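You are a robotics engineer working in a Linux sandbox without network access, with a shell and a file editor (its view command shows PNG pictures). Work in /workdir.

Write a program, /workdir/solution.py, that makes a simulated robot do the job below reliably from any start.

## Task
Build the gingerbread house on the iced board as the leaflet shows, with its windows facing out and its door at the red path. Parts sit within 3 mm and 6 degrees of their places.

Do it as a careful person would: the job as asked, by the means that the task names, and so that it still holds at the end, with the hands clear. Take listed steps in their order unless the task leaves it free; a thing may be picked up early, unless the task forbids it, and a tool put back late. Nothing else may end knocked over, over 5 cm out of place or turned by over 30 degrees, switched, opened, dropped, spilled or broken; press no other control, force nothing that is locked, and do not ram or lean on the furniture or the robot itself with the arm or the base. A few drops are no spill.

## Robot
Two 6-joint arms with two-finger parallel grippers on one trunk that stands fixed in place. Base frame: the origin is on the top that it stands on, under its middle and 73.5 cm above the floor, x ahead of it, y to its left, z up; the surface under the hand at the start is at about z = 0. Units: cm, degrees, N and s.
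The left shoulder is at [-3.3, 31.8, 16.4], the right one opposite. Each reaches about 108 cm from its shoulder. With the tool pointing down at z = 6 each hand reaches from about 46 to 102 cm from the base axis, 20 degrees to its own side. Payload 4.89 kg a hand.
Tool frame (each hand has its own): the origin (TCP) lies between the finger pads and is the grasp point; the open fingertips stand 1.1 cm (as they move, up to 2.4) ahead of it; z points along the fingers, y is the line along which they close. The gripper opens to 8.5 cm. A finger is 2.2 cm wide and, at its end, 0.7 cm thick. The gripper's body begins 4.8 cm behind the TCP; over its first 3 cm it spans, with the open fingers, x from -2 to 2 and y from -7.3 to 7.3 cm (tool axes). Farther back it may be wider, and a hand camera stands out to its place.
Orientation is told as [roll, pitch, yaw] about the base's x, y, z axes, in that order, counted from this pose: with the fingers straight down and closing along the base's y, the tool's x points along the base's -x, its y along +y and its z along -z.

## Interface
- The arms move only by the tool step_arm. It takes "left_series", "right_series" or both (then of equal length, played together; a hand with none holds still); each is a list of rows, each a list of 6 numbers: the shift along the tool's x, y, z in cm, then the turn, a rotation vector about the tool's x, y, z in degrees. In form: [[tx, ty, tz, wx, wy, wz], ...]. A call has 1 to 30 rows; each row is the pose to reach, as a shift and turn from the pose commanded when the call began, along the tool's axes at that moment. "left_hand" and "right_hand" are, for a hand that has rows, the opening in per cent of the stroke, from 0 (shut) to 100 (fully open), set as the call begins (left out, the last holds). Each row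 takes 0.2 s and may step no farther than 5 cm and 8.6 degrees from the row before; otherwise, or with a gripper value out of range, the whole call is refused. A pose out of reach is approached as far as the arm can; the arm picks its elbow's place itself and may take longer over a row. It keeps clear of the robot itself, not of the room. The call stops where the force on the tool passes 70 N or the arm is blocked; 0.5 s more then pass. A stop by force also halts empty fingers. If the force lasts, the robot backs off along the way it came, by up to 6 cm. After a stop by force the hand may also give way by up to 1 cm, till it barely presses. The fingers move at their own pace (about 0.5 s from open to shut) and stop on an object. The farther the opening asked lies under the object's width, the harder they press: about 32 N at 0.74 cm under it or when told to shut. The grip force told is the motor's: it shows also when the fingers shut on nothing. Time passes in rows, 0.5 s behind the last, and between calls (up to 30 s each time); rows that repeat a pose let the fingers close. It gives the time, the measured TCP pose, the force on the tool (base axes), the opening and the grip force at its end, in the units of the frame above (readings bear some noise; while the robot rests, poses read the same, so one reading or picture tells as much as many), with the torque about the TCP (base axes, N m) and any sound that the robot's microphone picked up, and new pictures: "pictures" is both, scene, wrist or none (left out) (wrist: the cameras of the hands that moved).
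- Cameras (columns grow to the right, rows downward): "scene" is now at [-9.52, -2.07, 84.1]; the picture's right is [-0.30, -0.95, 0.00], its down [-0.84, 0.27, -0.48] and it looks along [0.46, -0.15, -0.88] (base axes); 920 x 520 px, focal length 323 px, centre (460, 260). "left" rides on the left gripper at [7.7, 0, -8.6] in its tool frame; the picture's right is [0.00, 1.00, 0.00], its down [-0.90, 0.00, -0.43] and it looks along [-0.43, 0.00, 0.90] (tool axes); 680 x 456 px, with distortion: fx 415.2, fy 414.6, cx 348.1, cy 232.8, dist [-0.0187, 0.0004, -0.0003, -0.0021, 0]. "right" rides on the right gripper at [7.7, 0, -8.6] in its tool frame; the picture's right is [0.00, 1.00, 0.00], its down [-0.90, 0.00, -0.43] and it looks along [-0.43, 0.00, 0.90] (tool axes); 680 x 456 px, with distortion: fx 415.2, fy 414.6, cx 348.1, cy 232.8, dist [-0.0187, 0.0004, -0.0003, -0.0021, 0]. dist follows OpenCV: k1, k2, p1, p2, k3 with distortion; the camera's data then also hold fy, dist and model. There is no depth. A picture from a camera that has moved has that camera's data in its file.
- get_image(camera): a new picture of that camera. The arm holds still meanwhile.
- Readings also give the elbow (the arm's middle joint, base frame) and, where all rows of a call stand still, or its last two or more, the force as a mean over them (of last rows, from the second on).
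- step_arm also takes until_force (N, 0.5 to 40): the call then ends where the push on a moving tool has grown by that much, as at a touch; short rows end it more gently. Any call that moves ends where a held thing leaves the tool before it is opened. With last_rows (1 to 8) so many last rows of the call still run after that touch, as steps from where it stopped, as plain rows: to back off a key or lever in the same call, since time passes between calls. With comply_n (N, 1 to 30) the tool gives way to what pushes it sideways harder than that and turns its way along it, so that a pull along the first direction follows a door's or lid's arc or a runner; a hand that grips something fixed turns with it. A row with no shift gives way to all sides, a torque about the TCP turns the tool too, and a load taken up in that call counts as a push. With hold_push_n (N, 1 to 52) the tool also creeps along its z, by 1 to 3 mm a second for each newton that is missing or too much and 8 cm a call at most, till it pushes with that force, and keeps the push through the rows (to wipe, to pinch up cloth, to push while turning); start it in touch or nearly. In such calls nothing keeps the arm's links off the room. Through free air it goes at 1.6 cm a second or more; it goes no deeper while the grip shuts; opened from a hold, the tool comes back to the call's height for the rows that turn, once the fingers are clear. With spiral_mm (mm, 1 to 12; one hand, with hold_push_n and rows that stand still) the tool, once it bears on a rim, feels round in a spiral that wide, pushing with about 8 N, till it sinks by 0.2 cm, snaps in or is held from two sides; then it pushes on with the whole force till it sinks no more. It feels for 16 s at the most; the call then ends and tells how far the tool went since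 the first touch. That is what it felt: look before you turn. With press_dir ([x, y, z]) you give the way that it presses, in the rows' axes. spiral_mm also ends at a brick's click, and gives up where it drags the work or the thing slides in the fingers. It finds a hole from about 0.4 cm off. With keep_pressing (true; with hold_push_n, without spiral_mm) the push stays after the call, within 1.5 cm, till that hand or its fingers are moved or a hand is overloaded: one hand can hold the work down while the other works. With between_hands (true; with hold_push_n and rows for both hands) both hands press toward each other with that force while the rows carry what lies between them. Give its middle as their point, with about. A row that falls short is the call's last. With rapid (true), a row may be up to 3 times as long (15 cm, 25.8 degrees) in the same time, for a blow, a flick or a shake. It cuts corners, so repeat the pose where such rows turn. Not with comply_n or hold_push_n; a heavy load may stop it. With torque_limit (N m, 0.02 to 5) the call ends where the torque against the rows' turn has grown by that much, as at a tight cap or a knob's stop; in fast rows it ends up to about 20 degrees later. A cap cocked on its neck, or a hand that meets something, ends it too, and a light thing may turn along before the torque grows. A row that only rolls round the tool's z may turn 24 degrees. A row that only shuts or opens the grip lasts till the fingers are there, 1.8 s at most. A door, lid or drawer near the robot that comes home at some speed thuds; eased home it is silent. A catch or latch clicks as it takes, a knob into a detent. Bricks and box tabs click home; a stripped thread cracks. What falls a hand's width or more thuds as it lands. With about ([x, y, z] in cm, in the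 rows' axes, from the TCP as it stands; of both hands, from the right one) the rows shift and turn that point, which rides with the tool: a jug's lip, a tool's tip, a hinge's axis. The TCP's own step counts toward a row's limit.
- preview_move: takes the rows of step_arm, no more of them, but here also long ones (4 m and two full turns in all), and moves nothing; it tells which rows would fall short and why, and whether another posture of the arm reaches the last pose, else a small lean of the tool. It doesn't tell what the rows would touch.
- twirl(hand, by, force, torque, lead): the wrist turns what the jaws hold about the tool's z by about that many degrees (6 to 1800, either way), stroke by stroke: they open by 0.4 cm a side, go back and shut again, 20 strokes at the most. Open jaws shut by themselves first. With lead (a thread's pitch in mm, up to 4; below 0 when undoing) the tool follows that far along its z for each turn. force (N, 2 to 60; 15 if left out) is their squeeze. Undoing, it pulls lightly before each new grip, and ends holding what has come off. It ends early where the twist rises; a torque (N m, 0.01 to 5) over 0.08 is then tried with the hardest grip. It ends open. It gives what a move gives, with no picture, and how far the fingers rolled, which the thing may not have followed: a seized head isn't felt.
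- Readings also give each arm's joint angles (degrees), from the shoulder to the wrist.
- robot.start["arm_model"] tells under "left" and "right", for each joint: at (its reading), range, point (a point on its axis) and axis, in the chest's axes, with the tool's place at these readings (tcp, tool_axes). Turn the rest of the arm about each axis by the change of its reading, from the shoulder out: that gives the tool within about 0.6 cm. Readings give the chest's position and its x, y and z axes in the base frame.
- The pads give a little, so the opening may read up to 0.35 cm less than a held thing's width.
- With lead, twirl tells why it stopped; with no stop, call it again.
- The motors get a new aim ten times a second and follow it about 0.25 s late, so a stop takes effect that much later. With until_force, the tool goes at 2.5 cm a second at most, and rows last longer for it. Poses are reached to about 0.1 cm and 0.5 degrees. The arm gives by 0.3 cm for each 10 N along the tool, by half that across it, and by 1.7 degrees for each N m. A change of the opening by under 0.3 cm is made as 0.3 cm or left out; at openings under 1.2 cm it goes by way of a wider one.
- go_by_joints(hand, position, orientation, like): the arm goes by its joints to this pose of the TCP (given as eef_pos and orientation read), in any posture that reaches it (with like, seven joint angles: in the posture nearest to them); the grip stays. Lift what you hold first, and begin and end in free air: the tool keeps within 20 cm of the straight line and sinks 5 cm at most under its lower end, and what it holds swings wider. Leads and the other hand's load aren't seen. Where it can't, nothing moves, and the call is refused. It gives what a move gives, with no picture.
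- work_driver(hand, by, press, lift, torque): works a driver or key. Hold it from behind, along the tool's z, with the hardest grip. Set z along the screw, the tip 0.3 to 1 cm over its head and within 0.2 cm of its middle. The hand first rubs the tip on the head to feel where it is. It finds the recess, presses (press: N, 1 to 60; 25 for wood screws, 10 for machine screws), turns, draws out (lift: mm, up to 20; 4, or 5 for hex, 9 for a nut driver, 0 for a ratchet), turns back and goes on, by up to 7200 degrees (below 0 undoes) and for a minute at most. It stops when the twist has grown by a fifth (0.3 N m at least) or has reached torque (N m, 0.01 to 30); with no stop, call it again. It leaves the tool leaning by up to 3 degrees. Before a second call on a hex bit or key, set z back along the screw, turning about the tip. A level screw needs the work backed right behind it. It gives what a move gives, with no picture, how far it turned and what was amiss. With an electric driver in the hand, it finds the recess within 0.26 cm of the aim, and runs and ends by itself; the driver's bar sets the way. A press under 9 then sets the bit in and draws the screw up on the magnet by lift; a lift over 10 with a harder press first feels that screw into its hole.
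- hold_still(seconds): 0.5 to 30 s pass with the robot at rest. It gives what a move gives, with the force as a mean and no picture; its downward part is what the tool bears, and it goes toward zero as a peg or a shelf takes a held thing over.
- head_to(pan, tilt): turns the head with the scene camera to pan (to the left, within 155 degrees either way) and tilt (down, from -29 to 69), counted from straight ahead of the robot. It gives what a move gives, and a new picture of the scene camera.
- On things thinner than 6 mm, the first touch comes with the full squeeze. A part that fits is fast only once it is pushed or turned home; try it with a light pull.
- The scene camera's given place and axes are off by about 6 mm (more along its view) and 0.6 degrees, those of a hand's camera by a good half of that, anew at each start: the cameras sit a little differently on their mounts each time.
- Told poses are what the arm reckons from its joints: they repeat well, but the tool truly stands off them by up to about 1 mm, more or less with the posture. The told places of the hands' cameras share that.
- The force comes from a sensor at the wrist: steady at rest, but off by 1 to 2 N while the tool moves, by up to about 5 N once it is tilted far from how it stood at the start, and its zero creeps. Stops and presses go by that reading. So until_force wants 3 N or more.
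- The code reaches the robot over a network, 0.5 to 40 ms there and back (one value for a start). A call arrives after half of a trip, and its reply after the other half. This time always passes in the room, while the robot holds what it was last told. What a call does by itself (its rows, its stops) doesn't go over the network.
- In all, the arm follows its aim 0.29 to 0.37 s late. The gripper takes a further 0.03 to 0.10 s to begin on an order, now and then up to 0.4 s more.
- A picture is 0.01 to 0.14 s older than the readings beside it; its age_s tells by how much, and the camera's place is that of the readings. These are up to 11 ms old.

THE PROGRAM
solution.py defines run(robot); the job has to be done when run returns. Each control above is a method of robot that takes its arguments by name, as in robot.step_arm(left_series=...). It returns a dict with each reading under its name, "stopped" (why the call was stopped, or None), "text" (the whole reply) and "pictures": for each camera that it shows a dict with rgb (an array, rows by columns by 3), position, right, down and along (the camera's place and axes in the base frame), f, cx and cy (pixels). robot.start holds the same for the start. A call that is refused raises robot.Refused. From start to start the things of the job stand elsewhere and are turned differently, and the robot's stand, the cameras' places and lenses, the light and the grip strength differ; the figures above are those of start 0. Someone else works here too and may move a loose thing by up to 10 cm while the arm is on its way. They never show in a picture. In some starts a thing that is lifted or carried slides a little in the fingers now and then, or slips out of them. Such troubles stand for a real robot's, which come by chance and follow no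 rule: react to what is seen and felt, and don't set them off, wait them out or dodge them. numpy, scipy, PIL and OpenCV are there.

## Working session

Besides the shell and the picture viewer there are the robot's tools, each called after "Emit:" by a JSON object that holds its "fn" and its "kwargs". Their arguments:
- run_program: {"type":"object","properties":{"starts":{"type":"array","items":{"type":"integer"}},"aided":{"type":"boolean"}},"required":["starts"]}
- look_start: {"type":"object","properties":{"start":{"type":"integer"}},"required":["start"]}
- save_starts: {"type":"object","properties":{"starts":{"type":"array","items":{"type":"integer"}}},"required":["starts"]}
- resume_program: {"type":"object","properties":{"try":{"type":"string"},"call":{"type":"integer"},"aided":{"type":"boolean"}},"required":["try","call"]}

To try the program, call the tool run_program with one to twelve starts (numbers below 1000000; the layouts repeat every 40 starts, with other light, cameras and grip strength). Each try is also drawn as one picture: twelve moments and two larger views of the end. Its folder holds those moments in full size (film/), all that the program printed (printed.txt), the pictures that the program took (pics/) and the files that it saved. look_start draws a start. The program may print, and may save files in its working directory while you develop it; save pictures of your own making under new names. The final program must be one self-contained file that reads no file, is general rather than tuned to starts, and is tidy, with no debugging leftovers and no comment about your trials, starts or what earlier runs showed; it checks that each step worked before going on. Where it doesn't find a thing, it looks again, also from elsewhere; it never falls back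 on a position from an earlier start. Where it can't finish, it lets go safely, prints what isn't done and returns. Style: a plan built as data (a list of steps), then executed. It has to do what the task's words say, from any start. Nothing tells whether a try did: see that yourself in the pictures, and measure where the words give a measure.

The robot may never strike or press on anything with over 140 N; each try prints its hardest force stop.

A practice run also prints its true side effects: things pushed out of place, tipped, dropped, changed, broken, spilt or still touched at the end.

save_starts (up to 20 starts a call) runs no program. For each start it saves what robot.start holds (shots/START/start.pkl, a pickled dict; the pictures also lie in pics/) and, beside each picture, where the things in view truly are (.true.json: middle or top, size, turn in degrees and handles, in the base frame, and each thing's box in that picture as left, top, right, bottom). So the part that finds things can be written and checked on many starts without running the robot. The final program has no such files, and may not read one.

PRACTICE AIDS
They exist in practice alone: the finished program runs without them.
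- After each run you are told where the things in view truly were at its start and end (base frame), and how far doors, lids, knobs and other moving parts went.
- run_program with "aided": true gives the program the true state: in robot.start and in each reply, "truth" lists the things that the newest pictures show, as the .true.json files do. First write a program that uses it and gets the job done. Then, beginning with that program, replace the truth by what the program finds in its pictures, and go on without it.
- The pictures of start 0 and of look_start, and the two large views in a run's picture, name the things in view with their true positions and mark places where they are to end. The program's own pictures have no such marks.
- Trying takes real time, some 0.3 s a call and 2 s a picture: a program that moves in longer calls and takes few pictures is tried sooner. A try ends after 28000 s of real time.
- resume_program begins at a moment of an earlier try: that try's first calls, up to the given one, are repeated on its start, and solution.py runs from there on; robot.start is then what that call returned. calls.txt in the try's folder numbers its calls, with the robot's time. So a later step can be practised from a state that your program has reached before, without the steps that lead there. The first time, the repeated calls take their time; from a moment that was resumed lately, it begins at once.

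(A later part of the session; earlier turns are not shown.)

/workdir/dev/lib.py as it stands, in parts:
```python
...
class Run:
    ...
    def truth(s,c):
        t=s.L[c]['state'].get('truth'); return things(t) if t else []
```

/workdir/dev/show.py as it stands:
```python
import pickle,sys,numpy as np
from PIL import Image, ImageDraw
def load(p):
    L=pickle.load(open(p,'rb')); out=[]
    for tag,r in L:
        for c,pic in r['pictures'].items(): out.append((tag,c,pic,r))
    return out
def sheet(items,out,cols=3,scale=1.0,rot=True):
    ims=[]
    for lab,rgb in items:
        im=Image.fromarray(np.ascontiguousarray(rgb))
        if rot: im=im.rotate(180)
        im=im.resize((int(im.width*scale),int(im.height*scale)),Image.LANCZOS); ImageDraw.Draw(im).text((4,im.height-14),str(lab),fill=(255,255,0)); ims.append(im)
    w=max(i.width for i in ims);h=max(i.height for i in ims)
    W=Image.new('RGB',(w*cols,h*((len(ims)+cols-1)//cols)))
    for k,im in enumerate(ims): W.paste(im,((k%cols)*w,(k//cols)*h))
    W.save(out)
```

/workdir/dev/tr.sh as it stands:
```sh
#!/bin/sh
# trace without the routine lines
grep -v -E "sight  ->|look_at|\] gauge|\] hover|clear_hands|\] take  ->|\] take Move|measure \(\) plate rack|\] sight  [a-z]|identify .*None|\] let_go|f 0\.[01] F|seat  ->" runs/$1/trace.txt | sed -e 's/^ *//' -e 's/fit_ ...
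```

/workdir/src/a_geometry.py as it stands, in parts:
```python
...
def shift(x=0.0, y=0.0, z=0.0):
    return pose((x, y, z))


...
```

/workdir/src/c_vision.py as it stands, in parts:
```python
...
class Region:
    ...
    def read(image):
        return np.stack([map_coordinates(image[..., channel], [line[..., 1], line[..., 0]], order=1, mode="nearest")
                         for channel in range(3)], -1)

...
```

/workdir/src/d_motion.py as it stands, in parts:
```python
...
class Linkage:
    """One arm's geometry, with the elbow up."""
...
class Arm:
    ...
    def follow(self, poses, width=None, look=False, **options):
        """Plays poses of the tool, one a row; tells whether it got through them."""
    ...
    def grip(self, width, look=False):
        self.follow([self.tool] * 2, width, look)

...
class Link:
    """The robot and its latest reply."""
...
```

```bash
cd /workdir; cat dev/lib.py dev/see.py dev/plan.py dev/bm.py dev/ev.py dev/tw.py dev/st.py dev/t8.py dev/t9.py; ls runs; ls shots | head -50; df -h /workdir
```

```text
import sys,glob,json,pickle,time,os
for f in sorted(glob.glob('/workdir/src/*.py')): exec(compile(open(f).read(),f,'exec'))
from PIL import Image, ImageDraw
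sys.path.insert(0,'/workdir/dev')
from show import load, sheet
np.set_printoptions(precision=3,suppress=True,linewidth=170)
SH={'iced stone board':BOARD,'gingerbread wall':WALL,'door gable':DOOR_GABLE,'window gable':WINDOW_GABLE,'gingerbread roof':ROOF,'pink ridge wafer':WAFER,'red chimney':CHIMNEY,'biscuit tree':TREE,'orange lollipop':LOLLIPOP,'gingerbread leaflet':LEAFLET}
def things(t): return t['things'] if isinstance(t,dict) else t
def start_truth(s):
    out={}
    for f in glob.glob(f'/workdir/shots/{s}/pics/*.true.json'):
        for t in things(json.load(open(f))): out[(t['name'],tuple(t['centre']))]=t
    return list(out.values())
def tpose(t):
    sh=SH[t['name']]; c=np.array(t['centre'],float)
    if sh is LOLLIPOP: return None
    return pose([c[0],c[1],t['foot_top_z'][0]])@turn(Z,t['yaw'])
def draw(pic,scene,scale=2,box=None,marks=True):
    im=np.clip(pic.rgb,0,255).astype('u1'); im=cv2.resize(im,None,fx=scale,fy=scale,interpolation=cv2.INTER_CUBIC)
    for k,(sh,T) in enumerate(scene):
        P,px,n,a,b=borders(pic,sh,T,[(s.solids,t) for j,(s,t) in enumerate(scene) if j!=k])
        if not len(P): continue
        off,ok=find_borders(pic,px,n,a,b,2)
        for p,o,g in zip(px,off,ok):
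            cv2.circle(im,tuple(np.rint((p+.5)*scale-.5).astype(int)),1,(0,255,0) if g and abs(o)<1.2 else (255,0,255),-1)
    if box is not None: im=im[int(box[1]*scale):int(box[3]*scale),int(box[0]*scale):int(box[2]*scale)]
    return im
def crop_box(pic,sh,T,pad=25):
    o=pic.pixels(apply(T,corners(sh))); return np.r_[np.maximum(o.min(0)-pad,0),np.minimum(o.max(0)+pad,pic.size)]
COLS=np.array([(90,130,200),(255,255,255),(60,60,60),(140,70,20),(220,180,110),(255,130,200),(220,0,0),(0,200,0),(255,140,0),(255,255,0)])
def classmap(p): return (p.chances().astype('f4')@COLS).clip(0,255).astype('u1')
def tool_of(r,side): return pose(r[side+'_eef_pos'],Rotation.from_euler('xyz',r[side+'_orientation'],degrees=True).as_matrix()@DOWN)
def wpic(d,mount=None,tint=None):
    tag,c,pic,r=d; p=Picture(pic); p.tool=tool_of(r,c)
    if mount is not None: p.camera=p.tool@mount
    if tint is not None: p.tint=tint
    p.cover=[(finger_solids(r[c+'_grip_width']),p.tool)]
    return p
SH.update({'plate rack':PLATE_RACK,'tree rack':TREE_RACK})
class Run:
    def __init__(s,name): s.L={e['call']:e for e in pickle.load(open(f'/workdir/runs/{name}/log.pkl','rb'))}
    def pic(s,c):
        e=s.L[c]; side,d=next(iter(e['pics'].items())); d=dict(d,rgb=cv2.imdecode(d['rgb'],1)); p=Picture(d); p.raw=d['rgb']; p.side=side
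        if side!='scene':
            n=s.L.get(c+1,e); p.tool=tool_of(e['state'],side); p.camera=p.tool@e['mounts'][side]
            if n['tints'][side] is not None: p.tint=n['tints'][side]
            p.cover=[(finger_solids(e['state'][side+'_grip_width']),p.tool)]
        return p
    def scene(s,c): return [(SH[n],T) for n,T,h in s.L[c]['things']]
    def withpics(s,a=0,b=9999): return [c for c,e in s.L.items() if e['pics'] and a<=c<=b]
    def truth(s,c):
        t=s.L[c]['state'].get('truth'); return things(t) if t else []
# see.py run [o] calls...   (o: overlay the model)
exec(open('/workdir/dev/lib.py').read())
R=Run(sys.argv[1]); a=sys.argv[2:]; over=a[0]=='o'; a=a[over:]; C=[]
for x in a: C+=R.withpics(*map(int,x.split('-'))) if '-' in x else [int(x)]
C=[c for c in C if R.L[c]["pics"]]; ims=[]
for c in C:
    p=R.pic(c); im=draw(p,R.scene(c),1) if over else p.raw
    ims.append((f"{c} {p.side} {'/'.join(R.L[c]['stack'][-2:])}",im if p.side=='scene' else im[::-1,::-1]))
n=len(ims); sheet(ims,'/tmp/a.png',2 if n<=4 else 3 if n<=9 else 4,1.2 if n<=2 else 1 if n<=4 else .8 if n<=9 else .62,False)
exec(open('/workdir/dev/lib.py').read())
class FakeRobot:
    def __init__(s,n): s.start=pickle.load(open(f'/workdir/shots/{n}/start.pkl','rb'))
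def set_arm(b,arm,q):
    T=arm.linkage.chain(q)[0][0]; b.link.state[arm.side+'_eef_pos']=T[:3,3]; b.link.state[arm.side+'_orientation']=Rotation.from_matrix(T[:3,:3]@DOWN).as_euler('xyz',degrees=True)
def world(n):
    b=Builder(FakeRobot(n)); T=start_truth(n); S=b.site
    extra=json.load(open('/workdir/dev/layouts.json')) if os.path.exists('/workdir/dev/layouts.json') else {}
    T=extra.get(str(n),T)
    w=min([t['centre'] for t in T if t['name']=='gingerbread wall']); S.bench=shift(w[0]+9,w[1])@turn(Z,-90)
    for sh,P in ((PLATE_RACK,S.bench),(TREE_RACK,shift(w[0]+20,w[1]-47)@turn(Z,-90))):
        t=Thing(sh,P); S.things+=[t]+[Thing(k.shape,s,t,k,1.2) for k,s in SLOTS[sh]]
    for t in T:
        sh=SH.get(t['name']); kind=next((s.kind for s in PLAN if s.kind.shape is sh),None)
        if sh is LOLLIPOP:
            P=turn(Z,t['yaw']+LOLLY_YAW)@kind.rest; S.things.append(Thing(sh,shift(*t['centre'][:2])@pose(P[:3,2]*[1.6,1.6,0])@P,None,kind))
        elif sh in(BOARD,LEAFLET,ROOF,WAFER,CHIMNEY): S.things.append(Thing(sh,tpose(t),None,kind))
    if not S.all(LEAFLET): S.things.append(Thing(LEAFLET,S.bench@shift(22,24)))
    for a in b.arms:
        set_arm(b,a,PARKED[a.side]); a.calibrated=True
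    return b
LOLLY_YAW=0
def tilt(T): return np.degrees(np.arccos(np.clip(-T[2,2],-1,1)))
if __name__=='__main__':
  for n in map(int,sys.argv[1:]):
    b=world(n); out=[]; t0=time.process_time()
    for st in PLAN:
        if not [p for p in b.site.all(st.kind.shape) if p.holder is not b.board]: out.append('-'); continue
        for k in range(2):
            try: m,final=b.choose(st)
            except Setback as e: out.append('FAIL:'+st.name); break
            try:
                set_arm(b,b.other(m.arm),PARKED[b.other(m.arm).side]); q=m.arm.linkage.joints([m.part.pose@m.grasp@shift(z=-7.5),shift(z=3)@m.part.pose@m.grasp,(m.goal@shift(z=st.depth+1.2) if final else shift(z=2)@m.goal)@m.grasp,m.goal@m.grasp@shift(z=-7.5)])
                r='' if b.space(m.arm).route(m.arm.joints,q[0],4) and b.space(m.arm,m.part).route(q[1],q[2],1.5,load_balls(m.part.shape,inverse(m.grasp))) else 'NOROUTE'
            except Setback: r='NOROUTE'
            if final:
                set_arm(b,m.arm,m.arm.linkage.joints(m.goal@shift(z=st.depth+HOVER)@m.grasp)[0]); b.link.state[m.arm.side+'_grip_width']=st.kind.thickness
                m.part.place,m.part.holder=inverse(m.grasp),m.arm; w=b.other(m.arm); v=b.lookout(m.arm,m.part,m.goal)
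                if v is None: r+='!BLIND'
                else:
                    p=w.view_from(v); r+=f"[{len(borders(p,m.part.shape,m.part.pose,b.site.scene(m.part)+m.arm.cover())[0])}]"
                    try: b.space(w,parked=False).route(w.joints,w.linkage.joints(v)[0],STROKE)
                    except Setback: r+='WNOROUTE'
            out.append(f"{'' if final else 'STAGE'}{m.arm.side[0]}{m.cost:.1f}/{tilt(m.part.pose@m.grasp):.0f}{r}")
            set_arm(b,m.arm,q[3]); m.part.put(m.goal,b.board if final else None); m.part.done=final
            if final: break
    print(n,f'{time.process_time()-t0:.0f}s',' '.join(out),flush=True)
exec(open('/workdir/dev/lib.py').read())
def board(zs,d,dh,mode='dark'):
    half=.37+dh
    quarter=[(3.6-half,4+half),(3.6-half,5.845+dh),(3.6+half,5.845+dh),(3.6+half,4+half),(5.5+dh,4+half),(5.5+dh,4-half),(3.6+half,4-half)]
    grooves=mirrored(quarter+[(x,-y) for x,y in reversed(quarter)])
    holes=[grooves,rectangle(3.6-half,4-half),rectangle(.855+dh,half,-9,-4.5),rectangle(.855+dh,half,9,3),ellipse(.26+dh,.26+dh,8.5,-5.8,8)]
    L=[rounded(11.8+d,8.3+d,2),*holes]
    s=[Prism("dark",[rectangle(12.5,9)],0,FLOOR,sharp=False),Prism("white",L,zs,2.08)]
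    if zs>FLOOR: s.append(Prism(mode,L,FLOOR,zs,sharp=False))
    return replace(BOARD,solids=s+BOARD.solids[-3:])
data=[]
for run in ('014_start1','014_start10','014_start4','013_start11'):
    R=Run(run); D=[]
    tb=[t for c in R.L for t in R.truth(c) if 'board' in t['name']][0]
    for c in R.withpics():
        e=R.L[c]
        if e['stack'][-1:]!=['hover']: continue
        Bp=[T for n,T,h in e['things'] if n=='iced stone board'][0]
        if np.linalg.norm(tool_of(e['state'],e['side'])[:2,3]-Bp[:2,3])>15: continue
        key=len([1 for n,T,h in e['things'] if h=='iced stone board'])
        if sum(k==key for k,*_ in D)>=2: continue
        D.append((key,R.pic(c),Bp,[(SH[n],inverse(Bp)@T) for n,T,h in e['things'] if h=='iced stone board'],[(SH[n].solids,T) for n,T,h in e['things'] if h!='iced stone board' and n!='iced stone board']))
    data.append((run,tb,D[1::2]))
for par in eval(sys.argv[1]):
    B=board(*par); out=''; allv=[]
    for run,tb,D in data:
        V=[]
        for k,p,Bp,parts,oth in D:
            T0=shift(*tb['centre'][:2])@turn(Z,heading(Bp))
            Q,f=fit_pose(loaded(B,parts),[p],T0,(.4,.4,.06,.2,.2,3),.5,oth); V.append([*(Q[:3,3]-T0[:3,3]),heading(Q),f.share])
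        V=np.array(V); allv.append(np.r_[V[:,:4].std(0),np.abs(V[:,:2]-np.median(V[:,:2],0)).max(),V[:,4].mean()])
        if len(sys.argv)>2: print(run,'\n',V.T.round(2))
    print(par,np.mean(allv,0).round(3),flush=True)
# slips and slides as the truth shows them
import re,sys
for run in sys.argv[1:]:
    print('==',run); last=None; step=''; prev=None
    for l in open(f'/workdir/runs/{run}/trace.txt'):
        l=l.strip()
        if '] do ' in l: step=l.split('] do ')[1]
        if '] take Move' in l: last=None; took=l[:12]
        if 'SOUND' in l or 'SETBACK' in l and 'no way to reach' not in l or 'stopped' in l and 'force on' not in l or 'left the tool' in l or 'REACH' in l:
            k=l.split(']',1)[1]
            if k!=prev: print('   ',step,re.sub(' +',' ',l)[:170])
            prev=k
        m=re.search(r'TRUE held off \(tool\) \[(.*?)\]',l)
        if m:
            v=[float(x) for x in m[1].split()]
            if last and max(abs(a-b) for a,b in zip(v,last))>.3 and max(map(abs,v))>max(map(abs,last)): print('   ',step,'took',took,re.sub(' +',' ',l).replace('held off (tool)','')[:150])
            last=v
exec(open('/workdir/dev/lib.py').read())
R=Run(sys.argv[1])
for c in range(int(sys.argv[3]),int(sys.argv[4])+1):
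    e=R.L[c]; s=e['state']; side=e['side']
    print(c,e['stack'][-1:],side,s[side+'_eef_pos'],'w',s[side+'_grip_width'],'f',s[side+'_finger_force'],s[side+'_contact_force'],[(t['centre'],t['yaw'],t['tilt']) for t in R.truth(c) if sys.argv[2] in t['name']])
exec(open('/workdir/dev/lib.py').read())
R=Run(sys.argv[1])
for c in map(int,sys.argv[2:]):
    e=R.L[c]; s=e['state']; side=e['side']
    print(c,e['stack'],e['args'],side,'pos',s[side+'_eef_pos'],s[side+'_orientation'],'J',s[side+'_joint angles'], 'mine',Linkage(side).joints(tool_of(s,side))[0].round(0))
    for l in s['text'].split('\n'):
        if 'reach' in l or 'stopped' in l: print('    ',l[:400])
exec(open('/workdir/dev/lib.py').read())
KIND={s.kind.shape:s.kind for s in PLAN}
class FakeArm:
    def __init__(s,e,side): s.linkage=Linkage(side); s.tool=tool_of(e['state'],side); s.width=e['state'][side+'_grip_width']; s.joints=s.linkage.joints(s.tool)[0]
    cover=Arm.cover
def truth_off(R,c,name,sh,T,tool):
    near=[t for t in R.truth(c) if t['name']==name]
    if not near: return None
    cc=corners(sh); mid=apply(T,(cc.min(0)+cc.max(0))/2); t=min(near,key=lambda t:np.linalg.norm(t['centre']-mid))
    return (t['centre']-mid)@tool[:3,:3],t['tilt']
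for run in sys.argv[1:]:
    R=Run(run); seen=0; last=None
    for c in R.withpics():
        e=R.L[c]; held=[(i,n,T,h) for i,(n,T,h) in enumerate(e['things']) if h in('left','right')]
        if not held: seen=0; last=None; continue
        i,name,T,side=held[0]; sh=SH[name]; k=KIND[sh]; arm=FakeArm(e,side); p=R.pic(c)
        if p.side==side: last=p; mode='own'
        else: mode='both'
        if seen>=2 or (mode=='own' and seen>=1) or last is None: continue
        seen+=1
        others=[(s.solids,t) for j,(s,t) in enumerate(R.scene(c)) if j!=i]; pics=[last]
        if mode=='both':
            p.cover=p.cover+arm.cover(); bi=[j for j,t in enumerate(e['things']) if t[0]=='iced stone board'][0]; Bp=e['things'][bi][1]
            whole=loaded(BOARD,[(SH[n],inverse(Bp)@t) for n,t,h in e['things'] if h=='iced stone board'])
            oth=[(SH[n].solids,t) for n,t,h in e['things'] if h!='iced stone board' and n!='iced stone board']
            Q,f=fit_pose(whole,[p],Bp,(0.15,0.15,0.12,0.15,0.15,0.3),.3,oth); p.camera=Bp@inverse(Q)@p.camera
            pics=[p,last]
            if np.abs(last.tool-arm.tool).max()>.05: pics=[p]; mode='w'
        pinch=arm.tool@shift(z=PINCH); out=''
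        for P in ([pics,pics[:1]] if mode=='both' else [pics]):
            row,share=fit_held(sh,P,T,pinch,np.maximum(k.play*[.3,0,.4,3,5,3],.06),0.12/k.thickness*(k.hold>5),others)
            T2=pinch@from_row(row*k.play)@inverse(pinch)@T; tr=truth_off(R,c,name,sh,T2,arm.tool)
            out+=f" | {np.round(row,2)[[0,2,3,4,5]]} s{share:.2f} res {np.round(tr[0],2) if tr else ''}"
        print(run[9:],c,name[-6:],mode,out)
exec(open('/workdir/dev/lib.py').read())
R=Run('013_start15'); C=[c for c in R.withpics(118,135)][:9]; sc=[(s.solids,T) for s,T in R.scene(C[0])]
print(C,[t for t in R.truth(C[0]) if 'roof' in t['name']])
reg=Region(R.L[C[0]]['bench'],*KIT_AREA); P=[R.pic(c) for c in C]
ims=[]
for c,p in zip(C,P):
    s=Surprise(p,sc,reg); im=p.raw.copy(); px=s.patches(COLOUR['brown'])
    for u in px: im[u[1]-1:u[1]+2,u[0]-1:u[0]+2]=(0,255,255)
    ims.append((str(c),im[::-1,::-1]))
sheet(ims,'/tmp/a.png',3,.7,False)
for k in ((0,1,2),(0,3,4),(1,4,5)):
    t=time.process_time(); T,m=seek([P[i] for i in k],ROOF,sc,reg); print(k,m,apply(T,(0,0,1.1)),heading(T),np.degrees(np.arccos(T[2,2])),time.process_time()-t)
003_start2
004_start0
005_start0
006_start1
006_start10
006_start15
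006_start19
006_start26
007_start14
007_start21
007_start22
007_start25
007_start27
007_start6
008_start14
008_start19
009_start0
009_start11
009_start16
009_start31
009_start7
009_start9
010_start0
010_start14
010_start22
011_start0
012_start0
012_start1
012_start10
012_start11
012_start15
012_start3
012_start6
012_start8
013_start0
013_start1
013_start10
013_start11
013_start15
013_start3
013_start6
013_start8
014_start0
014_start1
014_start10
014_start13
014_start17
014_start20
014_start23
014_start3
014_start4
014_start5
014_start6
014_start8
015_start23
016_start23
017_start6
0
1
10
11
12
13
14
15
16
17
18
19
2
20
21
22
23
24
25
26
27
28
29
3
30
31
32
33
34
35
36
37
38
39
4
5
6
7
8
9
Filesystem      Size  Used Avail Use% Mounted on
/dev/vda        252G  4.6G   77G   6% /
```

View /workdir/start0/pics/000_scene.png

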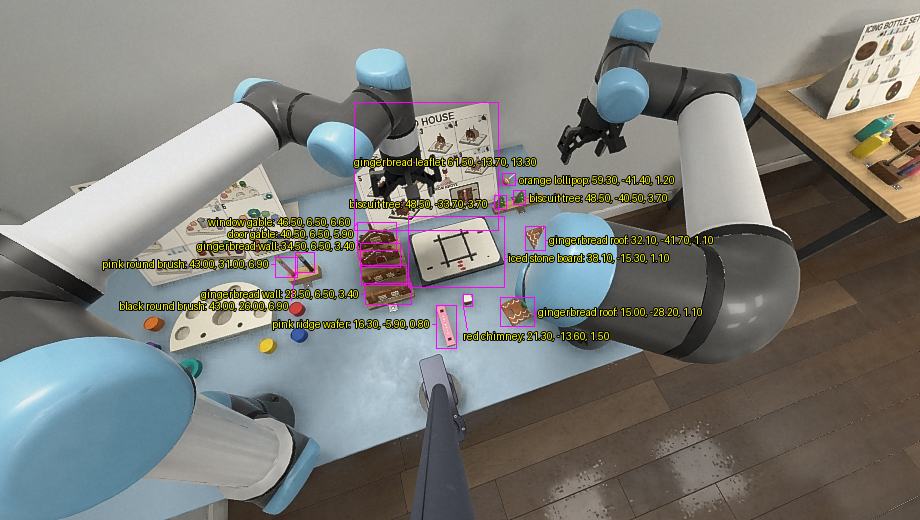

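```bash
cd /workdir; dev/tr.sh 014_start1 | tail -42; python - <<'E'
exec(open('/workdir/dev/lib.py').read())
R=Run('014_start1'); n=max(R.L)
for c in range(n-22,n+1):
    e=R.L[c]; s=e['state']; side=e['side']
    print(c,e['stack'][-1:],side,s[side+'_eef_pos'],s[side+'_orientation'],'w',s[side+'_grip_width'],'f',s[side+'_finger_force'],s[side+'_contact_force'],[(t['centre'],t['yaw'],t['tilt']) for t in R.truth(c) if 'lolli' in t['name']])
print([t for t in R.truth(n-3) if 'lolli' in t['name'] or 'board' in t['name']])
E
```

```text
[354 883s] Fit([ 0.01 0.07 -0.02 -0.15 0.22 0.19] share 0.71 n339) 
[354 883s] board -> <35.02,-10.89,-0.02 h-89.9 t0.1> 
[355 884s] TRUE [-0.17 -0.03 0.31] yaw -142.0 tilt 14 vs <29.15,-19.44,6.86 h-165.0 t0.4>
[355 884s] fit_held -> ([ 0. 0. -0.02 0.2 0.04 -0.18] 0.56) 
[356 885s] TRUE [-0.19 -0.02 0.33] yaw -142.0 tilt 14 vs <29.16,-19.45,6.86 h-165.1 t0.5>
[357 888s] . right w 2.08 f 11.6 F [0.0, 1.3, 0.1] z 7.3 touch
[357 888s] TRUE [-0.21 -0.06 0.32] yaw -142.0 tilt 14 vs <29.24,-19.48,6.44 h-165.0 t0.1>
[357 888s] lower right orange lollipop <29.18,-19.47,5.67 h-165.1 t0.2> [-0. -0. 1.] .. -> 0.77 
[358 889s] TRUE [-0.21 -0.03 0.27] yaw -142.0 tilt 14 vs <29.15,-19.44,6.90 h-165.5 t0.4>
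[359 890s] Fit([ 0.02 0.07 -0.02 -0.14 0.22 0.19] share 0.71 n338) 
[359 890s] board -> <35.02,-10.89,-0.02 h-89.9 t0.1> 
[360 891s] TRUE [-0.2 -0.03 0.28] yaw -142.0 tilt 14 vs <29.15,-19.44,6.91 h-165.5 t0.4>
[360 891s] fit_held -> ([-0. -0. 0. -0.09 0.1 0.06] 0.49) 
[361 892s] TRUE [-0.21 0.02 0.27] yaw -142.0 tilt 14 vs <29.10,-19.53,6.90 h-165.0 t0.3>
[362 894s] . right w 2.08 f 11.2 F [0.9, 1.0, 0.2] z 7.31 touch
[362 894s] TRUE [-0.16 -0.03 0.28] yaw -142.0 tilt 15 vs <29.04,-19.49,6.44 h-164.9 t0.4>
[362 894s] lower right orange lollipop <29.06,-19.50,5.67 h-165.1 t0.2> [-0. -0. 1.] .. -> 0.77 
[363 896s] TRUE [-0.28 -0.06 0.27] yaw -142.0 tilt 14 vs <29.04,-19.50,6.85 h-164.9 t0.3>
[364 897s] Fit([ 0.02 0.07 -0.01 -0.14 0.22 0.19] share 0.69 n321) 
[364 897s] board -> <35.02,-10.90,-0.01 h-89.9 t0.1> 
[365 898s] TRUE [-0.28 -0.06 0.27] yaw -142.0 tilt 14 vs <29.04,-19.50,6.85 h-164.9 t0.3>
[365 898s] fit_held -> ([-0.03 -0.01 0.03 -0.19 0.14 0.13] 0.53) 
[366 899s] TRUE [-0.18 -0.05 0.29] yaw -142.0 tilt 14 vs <29.24,-19.43,6.94 h-165.3 t0.3>
[367 902s] . right w 2.08 f 11.5 F [0.3, 0.8, 0.3] z 7.31 touch
[367 902s] TRUE [-0.18 -0.04 0.17] yaw -142.0 tilt 15 vs <29.31,-19.45,6.44 h-165.4 t0.3>
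[367 902s] lower right orange lollipop <29.30,-19.44,5.67 h-165.1 t0.2> [-0. -0. 1.] .. -> 0.78 
[368 903s] TRUE [-0.19 -0.05 0.18] yaw -142.0 tilt 15 vs <29.31,-19.47,6.85 h-164.8 t0.6>
[369 904s] Fit([ 0.02 0.08 -0.02 -0.14 0.21 0.19] share 0.77 n345) 
[369 904s] board -> <35.02,-10.88,-0.02 h-89.9 t0.1> 
[370 905s] TRUE [-0.19 -0.04 0.18] yaw -142.0 tilt 15 vs <29.32,-19.47,6.85 h-164.8 t0.6>
[370 905s] fit_held -> ([-0.02 -0.02 0.04 -0.28 7.43 0.19] 0.59) 
[371 907s] TRUE [-0.32 -0.04 0.4 ] yaw -142.0 tilt 7 vs <29.19,-19.60,6.95 h-165.1 t0.2>
[372 912s] . right w 2.08 f 10.9 F [-0.2, 1.1, 0.0] z 6.49 touch
[372 912s] TRUE [-0.28 -0.05 0.35] yaw -142.0 tilt 9 vs <29.17,-19.55,5.75 h-165.0 t0.1>
[372 912s] lower right orange lollipop <29.21,-19.58,5.67 h-165.1 t0.2> [-0. -0. 1.] .. -> 0.08 
[375 916s] Fit([ 0.02 0.08 -0.03 -0.17 0.2 0.16] share 0.75 n351) 
[375 916s] board -> <35.03,-10.88,-0.04 h-89.9 t0.1> 
[375 916s] sits orange lollipop ( )
[375 916s] Fit([-0.13 -0.09 0.2 -0. -0. -0. ] share 0.53 n36) 
[375 916s] measure ( ) orange lollipop -> <29.05,-19.56,5.87 h-165.1 t0.2> 
[375 916s] sits -> True 
[375 916s] withdraw 
356 ['seat'] right [29.36, -20.23, 7.73] [-1.1, -43.1, 105.5] w 2.08 f 11.1 [0.6, 0.6, -1.8] [([29.1, -19.1, 5.1], -142.0, 14)]
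357 ['lower'] right [29.45, -20.26, 7.3] [-0.5, -43.5, 105.2] w 2.08 f 11.6 [0.0, 1.3, 0.1] [([29.2, -19.1, 4.7], -142.0, 14)]
358 ['seat'] right [29.35, -20.23, 7.76] [-1.0, -43.7, 105.0] w 2.08 f 11.3 [0.2, 0.8, -1.5] [([29.1, -19.1, 5.2], -142.0, 14)]
359 ['gauge'] left [29.0, -10.87, 16.04] [-0.2, -30.0, -90.1] w 8.52 f 0.0 [0.8, 0.6, 1.6] [([29.1, -19.1, 5.2], -142.0, 14)]
360 ['gauge'] right [29.35, -20.23, 7.77] [-1.0, -43.7, 105.0] w 2.08 f 11.4 [0.2, 0.9, -1.8] [([29.1, -19.1, 5.2], -142.0, 14)]
361 ['seat'] right [29.31, -20.31, 7.76] [-1.0, -43.7, 105.5] w 2.08 f 11.8 [-0.1, 1.0, -1.4] [([29.0, -19.2, 5.2], -142.0, 14)]
362 ['lower'] right [29.25, -20.27, 7.31] [-1.0, -43.1, 105.6] w 2.08 f 11.2 [0.9, 1.0, 0.2] [([29.0, -19.2, 4.7], -142.0, 15)]
363 ['seat'] right [29.25, -20.29, 7.71] [-0.9, -43.8, 105.5] w 2.08 f 12.3 [0.2, 0.8, -1.5] [([29.0, -19.1, 5.2], -142.0, 14)]
364 ['gauge'] left [29.0, -10.87, 16.04] [-0.2, -30.0, -90.1] w 8.52 f 0.0 [0.8, 0.6, 1.7] [([29.0, -19.1, 5.2], -142.0, 14)]
365 ['gauge'] right [29.25, -20.29, 7.71] [-0.9, -43.8, 105.5] w 2.08 f 11.4 [0.5, 1.0, -1.3] [([29.0, -19.1, 5.2], -142.0, 14)]
366 ['seat'] right [29.45, -20.26, 7.8] [-0.8, -43.8, 105.0] w 2.08 f 11.4 [0.5, 1.0, -1.3] [([29.2, -19.1, 5.2], -142.0, 14)]
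367 ['lower'] right [29.52, -20.27, 7.31] [-1.4, -43.5, 105.3] w 2.08 f 11.5 [0.3, 0.8, 0.3] [([29.3, -19.2, 4.8], -142.0, 15)]
368 ['seat'] right [29.52, -20.3, 7.71] [-1.8, -43.9, 106.2] w 2.08 f 12.4 [0.4, 0.9, -1.1] [([29.3, -19.2, 5.2], -142.0, 15)]
369 ['gauge'] left [29.0, -10.87, 16.04] [-0.2, -30.0, -90.1] w 8.52 f 0.1 [0.7, 0.6, 1.8] [([29.3, -19.2, 5.2], -142.0, 15)]
370 ['gauge'] right [29.53, -20.3, 7.71] [-1.8, -43.9, 106.2] w 2.08 f 11.9 [0.2, 0.7, -1.0] [([29.3, -19.2, 5.2], -142.0, 15)]
371 ['seat'] right [29.44, -20.59, 7.69] [-1.7, -51.2, 105.9] w 2.08 f 11.2 [0.6, 1.2, -1.4] [([29.1, -19.1, 5.3], -142.0, 7)]
372 ['lower'] right [29.42, -20.53, 6.49] [-1.8, -51.1, 106.1] w 2.08 f 10.9 [-0.2, 1.1, 0.0] [([29.1, -19.1, 4.1], -142.0, 9)]
373 ['let_go'] right [29.42, -20.53, 6.49] [-1.8, -51.1, 106.1] w 3.6 f 0.0 [0.3, 1.4, -0.5] [([29.0, -19.2, 4.1], -144.0, 8)]
374 ['let_go'] right [30.8, -26.18, 11.24] [-1.8, -51.1, 106.1] w 3.6 f 0.1 [0.5, 1.5, -1.7] [([29.0, -19.2, 4.1], -144.0, 8)]
375 ['seat'] left [29.0, -10.87, 16.04] [-0.2, -30.0, -90.1] w 8.52 f 0.1 [0.7, 0.6, 1.8] [([29.0, -19.2, 4.1], -144.0, 8)]
376 ['withdraw'] left [42.83, 28.6, 43.35] [-0.1, 0.0, -0.2] w 8.52 f 0.1 [-0.2, -0.5, -0.9] [([29.0, -19.2, 4.1], -144.0, 8)]
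377 ['withdraw'] right [17.05, -76.94, 25.01] [22.5, -5.2, -42.2] w 3.6 f 0.0 [0.6, 0.2, -1.3] [([29.0, -19.2, 4.1], -144.0, 8)]
378 ['withdraw'] right [-28.11, -68.73, 41.0] [-0.3, -0.1, -160.0] w 3.6 f 0.0 [0.7, 0.1, -0.7] [([29.0, -19.2, 4.1], -144.0, 8)]
[{'name': 'iced stone board', 'centre': [35.0, -11.0, 1.1], 'size': [25.0, 18.0, 2.1], 'yaw': -90.0, 'tilt': 0, 'foot_top_z': [0.0, 2.1]}, {'name': 'orange lollipop', 'centre': [29.0, -19.2, 4.1], 'size': [2.2, 2.2, 5.4], 'yaw': -144.0, 'tilt': 8, 'foot_top_z': [1.3, 7.0]}]
```

```bash
cd /workdir; python - <<'E'
exec(open('/workdir/dev/lib.py').read())
for d in sorted(glob.glob('runs/*/log.pkl')):
    n=d.split('/')[1]
    if n<'012': continue
    try: R=Run(n)
    except Exception as e: continue
    out=[]
    try:
      for c,e in R.L.items():
        t=[t for t in R.truth(c) if 'lolli' in t['name']]
        if t and t[0]['tilt']<45: 
            k=(t[0]['tilt'],t[0]['yaw'],t[0]['centre'][2],e['stack'][-1])
            if not out or out[-1][1]!=k: out.append((c,k))
    except Exception as ex: print(n,ex)
    if out: print(n,' '.join(f"{c}:{k[3]} t{k[0]} y{k[1]:.0f} z{k[2]}" for c,k in out[-9:]))
E
python dev/see.py 014_start1 370 373 374 375
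```

```text
012_start10 214:seat t4 y-140 z4.9 215:seat t4 y-139 z5.0 216:lower t3 y-140 z4.8 217:seat t3 y-139 z4.9 218:seat t3 y-140 z5.0 219:lower t5 y-140 z4.1 220:seat t5 y-140 z4.9 222:lower t5 y-140 z4.8 223:seat t5 y-140 z4.9
013_start11 list index out of range
013_start11 231:seat t2 y113 z6.1 232:lower t1 y113 z4.7 233:seat t1 y114 z5.1 234:gauge t1 y114 z5.1 236:seat t0 y113 z5.2 237:lower t1 y114 z4.1 238:let_go t8 y113 z4.1 240:seat t8 y113 z4.1 241:look_at t8 y113 z4.1
014_start1 366:seat t14 y-142 z5.2 367:lower t15 y-142 z4.8 368:seat t15 y-142 z5.2 369:gauge t15 y-142 z5.2 371:seat t7 y-142 z5.3 372:lower t9 y-142 z4.1 373:let_go t8 y-144 z4.1 375:seat t8 y-144 z4.1 376:withdraw t8 y-144 z4.1
014_start10 364:hover t6 y-149 z9.1 365:hover t5 y-149 z6.2 366:seat t5 y-149 z6.2 367:gauge t5 y-149 z6.2 368:seat t10 y-149 z6.2 369:lower t9 y-149 z4.1 370:let_go t8 y-149 z4.1 372:seat t8 y-149 z4.1 373:withdraw t8 y-149 z4.1
```

View /tmp/a.png

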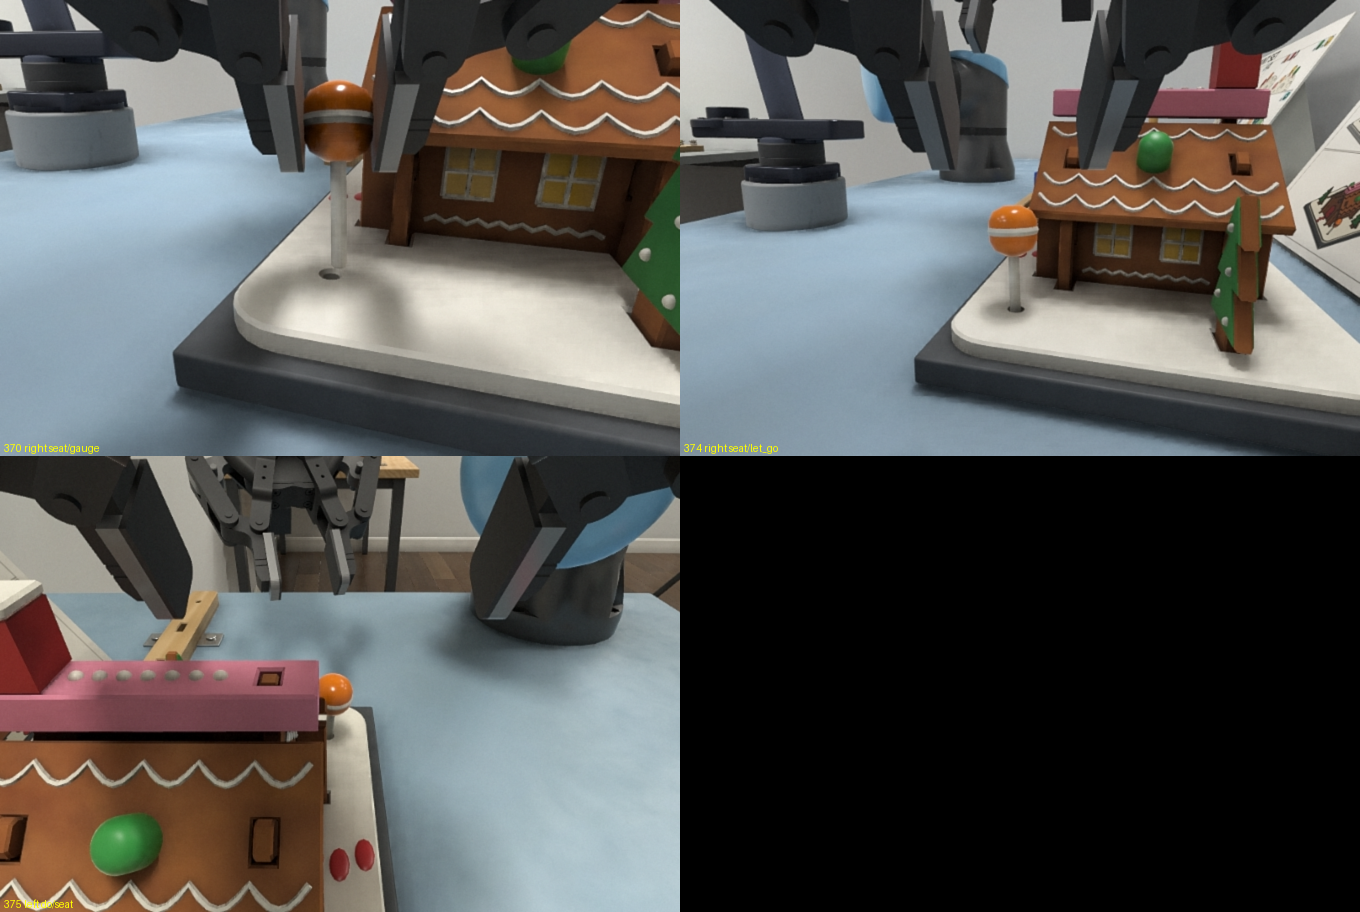

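```bash
cd /workdir; python dev/tw.py 013_start11 lolli 233 239; sed -n 234,240p runs/013_start11/calls.txt | cut -c1-300; python - <<'E'
exec(open('/workdir/dev/lib.py').read())
R=Run('013_start11')
for c in (236,237,238): print(R.L[c]['state']['right_orientation'],R.L[c]['state']['left_orientation'],R.L[c]['args'],R.L[c]['side'])
print(R.truth(237))
E
```

```text
233 ['seat'] right [27.85, -7.73, 7.52] w 2.09 f 14.8 [1.3, -1.8, -1.5] [([29.7, -7.6, 5.1], 114.0, 1)]
234 ['gauge'] left [35.31, 2.53, 13.92] w 8.47 f 0.0 [-0.8, 1.1, 1.5] [([29.7, -7.6, 5.1], 114.0, 1)]
235 ['gauge'] right [27.85, -7.72, 7.52] w 2.09 f 14.7 [1.3, -2.0, -1.1] [([29.7, -7.6, 5.1], 114.0, 1)]
236 ['seat'] right [27.86, -7.72, 7.61] w 2.09 f 14.5 [0.5, -1.7, -1.7] [([29.7, -7.6, 5.2], 113.0, 0)]
237 ['lower'] right [27.76, -7.77, 6.54] w 2.09 f 14.7 [0.9, -2.1, 3.9] [([29.6, -7.7, 4.1], 114.0, 1)]
238 ['let_go'] right [27.75, -7.77, 6.54] w 3.61 f 0.0 [1.3, -2.1, -2.0] [([29.3, -7.6, 4.1], 113.0, 8)]
239 ['let_go'] right [21.41, -8.2, 10.39] w 3.61 f 0.1 [1.5, -1.9, -2.2] [([29.3, -7.6, 4.1], 113.0, 8)]
234 696.3 s step_arm
235 697.5 s step_arm
236 698.6 s step_arm
237 702.5 s step_arm
238 704.3 s step_arm
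239 706.4 s step_arm
240 707.6 s step_arm
[0.0, -57.4, 3.2] [-0.1, -44.9, -119.6] {'pictures': 'none'} right
[-0.3, -58.1, 3.9] [-0.1, -44.9, -119.6] {'until_force': 6, 'pictures': 'none'} right
[-0.4, -58.1, 4.0] [-0.2, -44.9, -119.6] {'right_hand': 42.45283018867924, 'pictures': 'none'} right
[{'name': 'iced stone board', 'centre': [38.4, -12.9, 1.1], 'size': [25.0, 18.0, 2.1], 'yaw': -176.0, 'tilt': 0, 'foot_top_z': [0.0, 2.1]}, {'name': 'gingerbread wall', 'centre': [42.0, -12.7, 4.4], 'size': [11.6, 0.6, 6.0], 'yaw': 93.0, 'tilt': 0, 'foot_top_z': [1.4, 7.4]}, {'name': 'gingerbread wall', 'centre': [34.9, -13.2, 4.4], 'size': [11.6, 0.6, 6.0], 'yaw': -86.0, 'tilt': 0, 'foot_top_z': [1.4, 7.4]}, {'name': 'door gable', 'centre': [38.2, -9.0, 6.9], 'size': [10.8, 0.6, 11.0], 'yaw': -176.0, 'tilt': 0, 'foot_top_z': [1.4, 12.4]}, {'name': 'window gable', 'centre': [38.7, -16.9, 7.6], 'size': [10.8, 0.6, 12.3], 'yaw': 4.0, 'tilt': 0, 'foot_top_z': [1.4, 13.7]}, {'name': 'gingerbread roof', 'centre': [42.6, -12.6, 8.9], 'size': [6.8, 11.6, 2.2], 'yaw': 4.0, 'tilt': 40, 'foot_top_z': [5.9, 11.9]}, {'name': 'gingerbread roof', 'centre': [34.3, -13.3, 8.9], 'size': [6.8, 11.6, 2.2], 'yaw': -176.0, 'tilt': 40, 'foot_top_z': [5.9, 11.9]}, {'name': 'pink ridge wafer', 'centre': [38.4, -12.9, 11.7], 'size': [2.2, 11.2, 1.5], 'yaw': -177.0, 'tilt': 0, 'foot_top_z': [10.9, 12.4]}, {'name': 'red chimney', 'centre': [38.6, -16.7, 13.9], 'size': [2.0, 2.0, 3.0], 'yaw': 94.0, 'tilt': 0, 'foot_top_z': [12.4, 15.4]}, {'name': 'biscuit tree', 'centre': [29.7, -16.5, 4.7], 'size': [4.2, 0.6, 6.6], 'yaw': 4.0, 'tilt': 0, 'foot_top_z': [1.4, 8.0]}, {'name': 'biscuit tree', 'centre': [47.1, -7.8, 4.7], 'size': [4.2, 0.6, 6.6], 'yaw': 4.0, 'tilt': 0, 'foot_top_z': [1.4, 8.0]}, {'name': 'orange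 lollipop', 'centre': [29.6, -7.7, 4.1], 'size': [2.2, 2.2, 5.4], 'yaw': 114.0, 'tilt': 1, 'foot_top_z': [1.4, 6.9]}, {'name': 'black round brush', 'centre': [43.0, 26.0, 6.9], 'size': [1.2, 1.2, 12.7], 'yaw': -90.0, 'tilt': 0, 'foot_top_z': [0.5, 13.2]}, {'name': 'pink round brush', 'centre': [43.0, 31.0, 6.9], 'size': [1.2, 1.2, 12.7], 'yaw': -90.0, 'tilt': 0, 'foot_top_z': [0.5, 13.2]}, {'name': 'red paint pot', 'centre': [33.0, 31.5, 1.2], 'size': [3.6, 3.6, 2.4], 'yaw': -90.0, 'tilt': 0, 'foot_top_z': [0.0, 2.4]}, {'name': 'gingerbread leaflet', 'centre': [62.9, -16.0, 13.3], 'size': [42.0, 19.3, 26.5], 'yaw': -90.0, 'tilt': 0, 'foot_top_z': [0.0, 26.5]}]
```

```bash
cd /workdir; cat src/a_geometry.py src/b_kit.py src/c_vision.py src/d_motion.py > solution.py; cat >> solution.py <<'E'
class A(Arm):
    def __init__(s,link,side): s.link,s.side,s.linkage=link,side,Linkage(side)
def run(robot):
    L=Link(robot); a=A(L,'right')
    def show(tag):
        T=L.state.get('truth'); T=T['things'] if isinstance(T,dict) else T or []
        print(tag,L.state['right_eef_pos'],L.state['right_orientation'],'w',a.width,'f',L.state['right_finger_force'],L.state['right_contact_force'],[(t['centre'],t['yaw'],t['tilt']) for t in T if 'lolli' in t['name']])
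    show('start')
    a.follow([shift(z=.15)@a.tool]*2,look=True); show('up')
    for w in (1.95,2.25,2.55,3.6):
        a.grip(w,look=True); show(w)
    for k in range(2):
        a.grip(1.9,look=True); show('shut')
        a.grip(2.25,look=True); show('open')
        a.grip(2.6,look=True); show('open')
E
```

```text
(no output)
```

Emit:
{"fn": "resume_program", "kwargs": {"try": "013_start11", "call": 237, "aided": true}}

```text
start 11: the program ran to its end; ended at 721 s after 11 calls; force stops 0; side effects: none; picture: runs/018_start11/film.png
truly, at the start (base frame, cm): iced stone board middle [38.4, -12.9, 1.1], turned -176.0 degrees; gingerbread wall middle [28.5, 6.5, 3.4], turned -90.0 degrees; gingerbread wall middle [34.5, 6.5, 3.4], turned -90.0 degrees; door gable middle [40.5, 6.5, 5.9], turned -90.0 degrees; window gable middle [46.5, 6.5, 6.6], turned -90.0 degrees; gingerbread roof middle [26.3, -43.9, 1.1], turned -62.0 degrees; gingerbread roof middle [38.9, -36.0, 1.1], turned -172.0 degrees; pink ridge wafer middle [17.8, -23.6, 0.8], turned 147.0 degrees; red chimney middle [22.7, -0.6, 1.5], turned -83.0 degrees; biscuit tree middle [48.5, -40.5, 3.7], turned -90.0 degrees; biscuit tree middle [48.5, -33.7, 3.7], turned -90.0 degrees; orange lollipop middle [41.4, -47.3, 1.2], turned 123.0 degrees; gingerbread leaflet middle [62.9, -16.0, 13.3], turned -90.0 degrees; black round brush middle [43.0, 26.0, 6.9], turned -90.0 degrees; pink round brush middle [43.0, 31.0, 6.9], turned -90.0 degrees; red paint pot middle [33.0, 31.5, 1.2], turned -90.0 degrees
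truly, at the end (base frame, cm): iced stone board middle [38.4, -12.9, 1.1], turned -176.0 degrees; gingerbread wall middle [42.0, -12.7, 4.4], turned 93.0 degrees; gingerbread wall middle [34.9, -13.2, 4.4], turned -86.0 degrees; door gable middle [38.2, -9.0, 6.9], turned -176.0 degrees; window gable middle [38.7, -16.9, 7.6], turned 4.0 degrees; gingerbread roof middle [42.6, -12.6, 8.9], turned 4.0 degrees; gingerbread roof middle [34.3, -13.3, 8.9], turned -176.0 degrees; pink ridge wafer middle [38.4, -12.9, 11.7], turned -177.0 degrees; red chimney middle [38.6, -16.7, 13.9], turned 94.0 degrees; biscuit tree middle [29.7, -16.5, 4.7], turned 4.0 degrees; biscuit tree middle [47.1, -7.8, 4.7], turned 4.0 degrees; orange lollipop middle [29.6, -7.7, 4.1], turned 114.0 degrees; black round brush middle [43.0, 26.0, 6.9], turned -90.0 degrees; pink round brush middle [43.0, 31.0, 6.9], turned -90.0 degrees; red paint pot middle [33.0, 31.5, 1.2], turned -90.0 degrees; gingerbread leaflet middle [62.9, -16.0, 13.3], turned -90.0 degrees
start [27.73, -7.77, 6.56] [-0.3, -58.1, 3.9] w 2.09 f 14.7 [0.9, -2.1, 3.9] [([29.6, -7.7, 4.1], 114.0, 1)]
up [27.73, -7.76, 6.58] [-0.4, -57.9, 4.1] w 2.09 f 14.6 [1.2, -1.5, -1.1] [([29.6, -7.7, 4.1], 114.0, 1)]
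1.95 [27.73, -7.77, 6.57] [-0.4, -57.9, 4.1] w 2.13 f 7.3 [1.2, -1.3, -1.7] [([29.6, -7.7, 4.1], 114.0, 0)]
2.25 [27.73, -7.77, 6.57] [-0.4, -57.9, 4.1] w 2.36 f 0.1 [1.3, -1.6, -1.7] [([29.6, -7.7, 4.1], 114.0, 0)]
2.55 [27.73, -7.77, 6.57] [-0.4, -57.9, 4.1] w 2.7 f 0.1 [1.3, -1.7, -2.0] [([29.6, -7.7, 4.1], 114.0, 0)]
3.6 [27.73, -7.77, 6.57] [-0.4, -57.9, 4.1] w 3.57 f 0.0 [1.0, -2.0, -1.4] [([29.6, -7.7, 4.1], 114.0, 0)]
shut [27.73, -7.77, 6.57] [-0.4, -57.9, 4.1] w 2.13 f 5.0 [0.9, -1.6, -1.4] [([29.6, -7.7, 4.1], 114.0, 0)]
open [27.73, -7.77, 6.57] [-0.4, -57.9, 4.1] w 2.13 f 5.4 [1.4, -2.2, -1.3] [([29.6, -7.7, 4.1], 114.0, 0)]
open [27.73, -7.77, 6.57] [-0.4, -57.9, 4.1] w 2.58 f 0.0 [1.0, -1.9, -2.2] [([29.6, -7.7, 4.1], 114.0, 0)]
shut [27.73, -7.77, 6.57] [-0.4, -57.9, 4.1] w 2.13 f 5.1 [1.2, -2.0, -1.4] [([29.6, -7.7, 4.1], 114.0, 0)]
open [27.73, -7.77, 6.57] [-0.4, -57.9, 4.1] w 2.13 f 5.0 [1.0, -1.9, -1.6] [([29.6, -7.7, 4.1], 114.0, 0)]
open [27.73, -7.77, 6.57] [-0.4, -57.9, 4.1] w 2.58 f 0.0 [1.0, -1.7, -1.9] [([29.6, -7.7, 4.1], 114.0, 0)]
```

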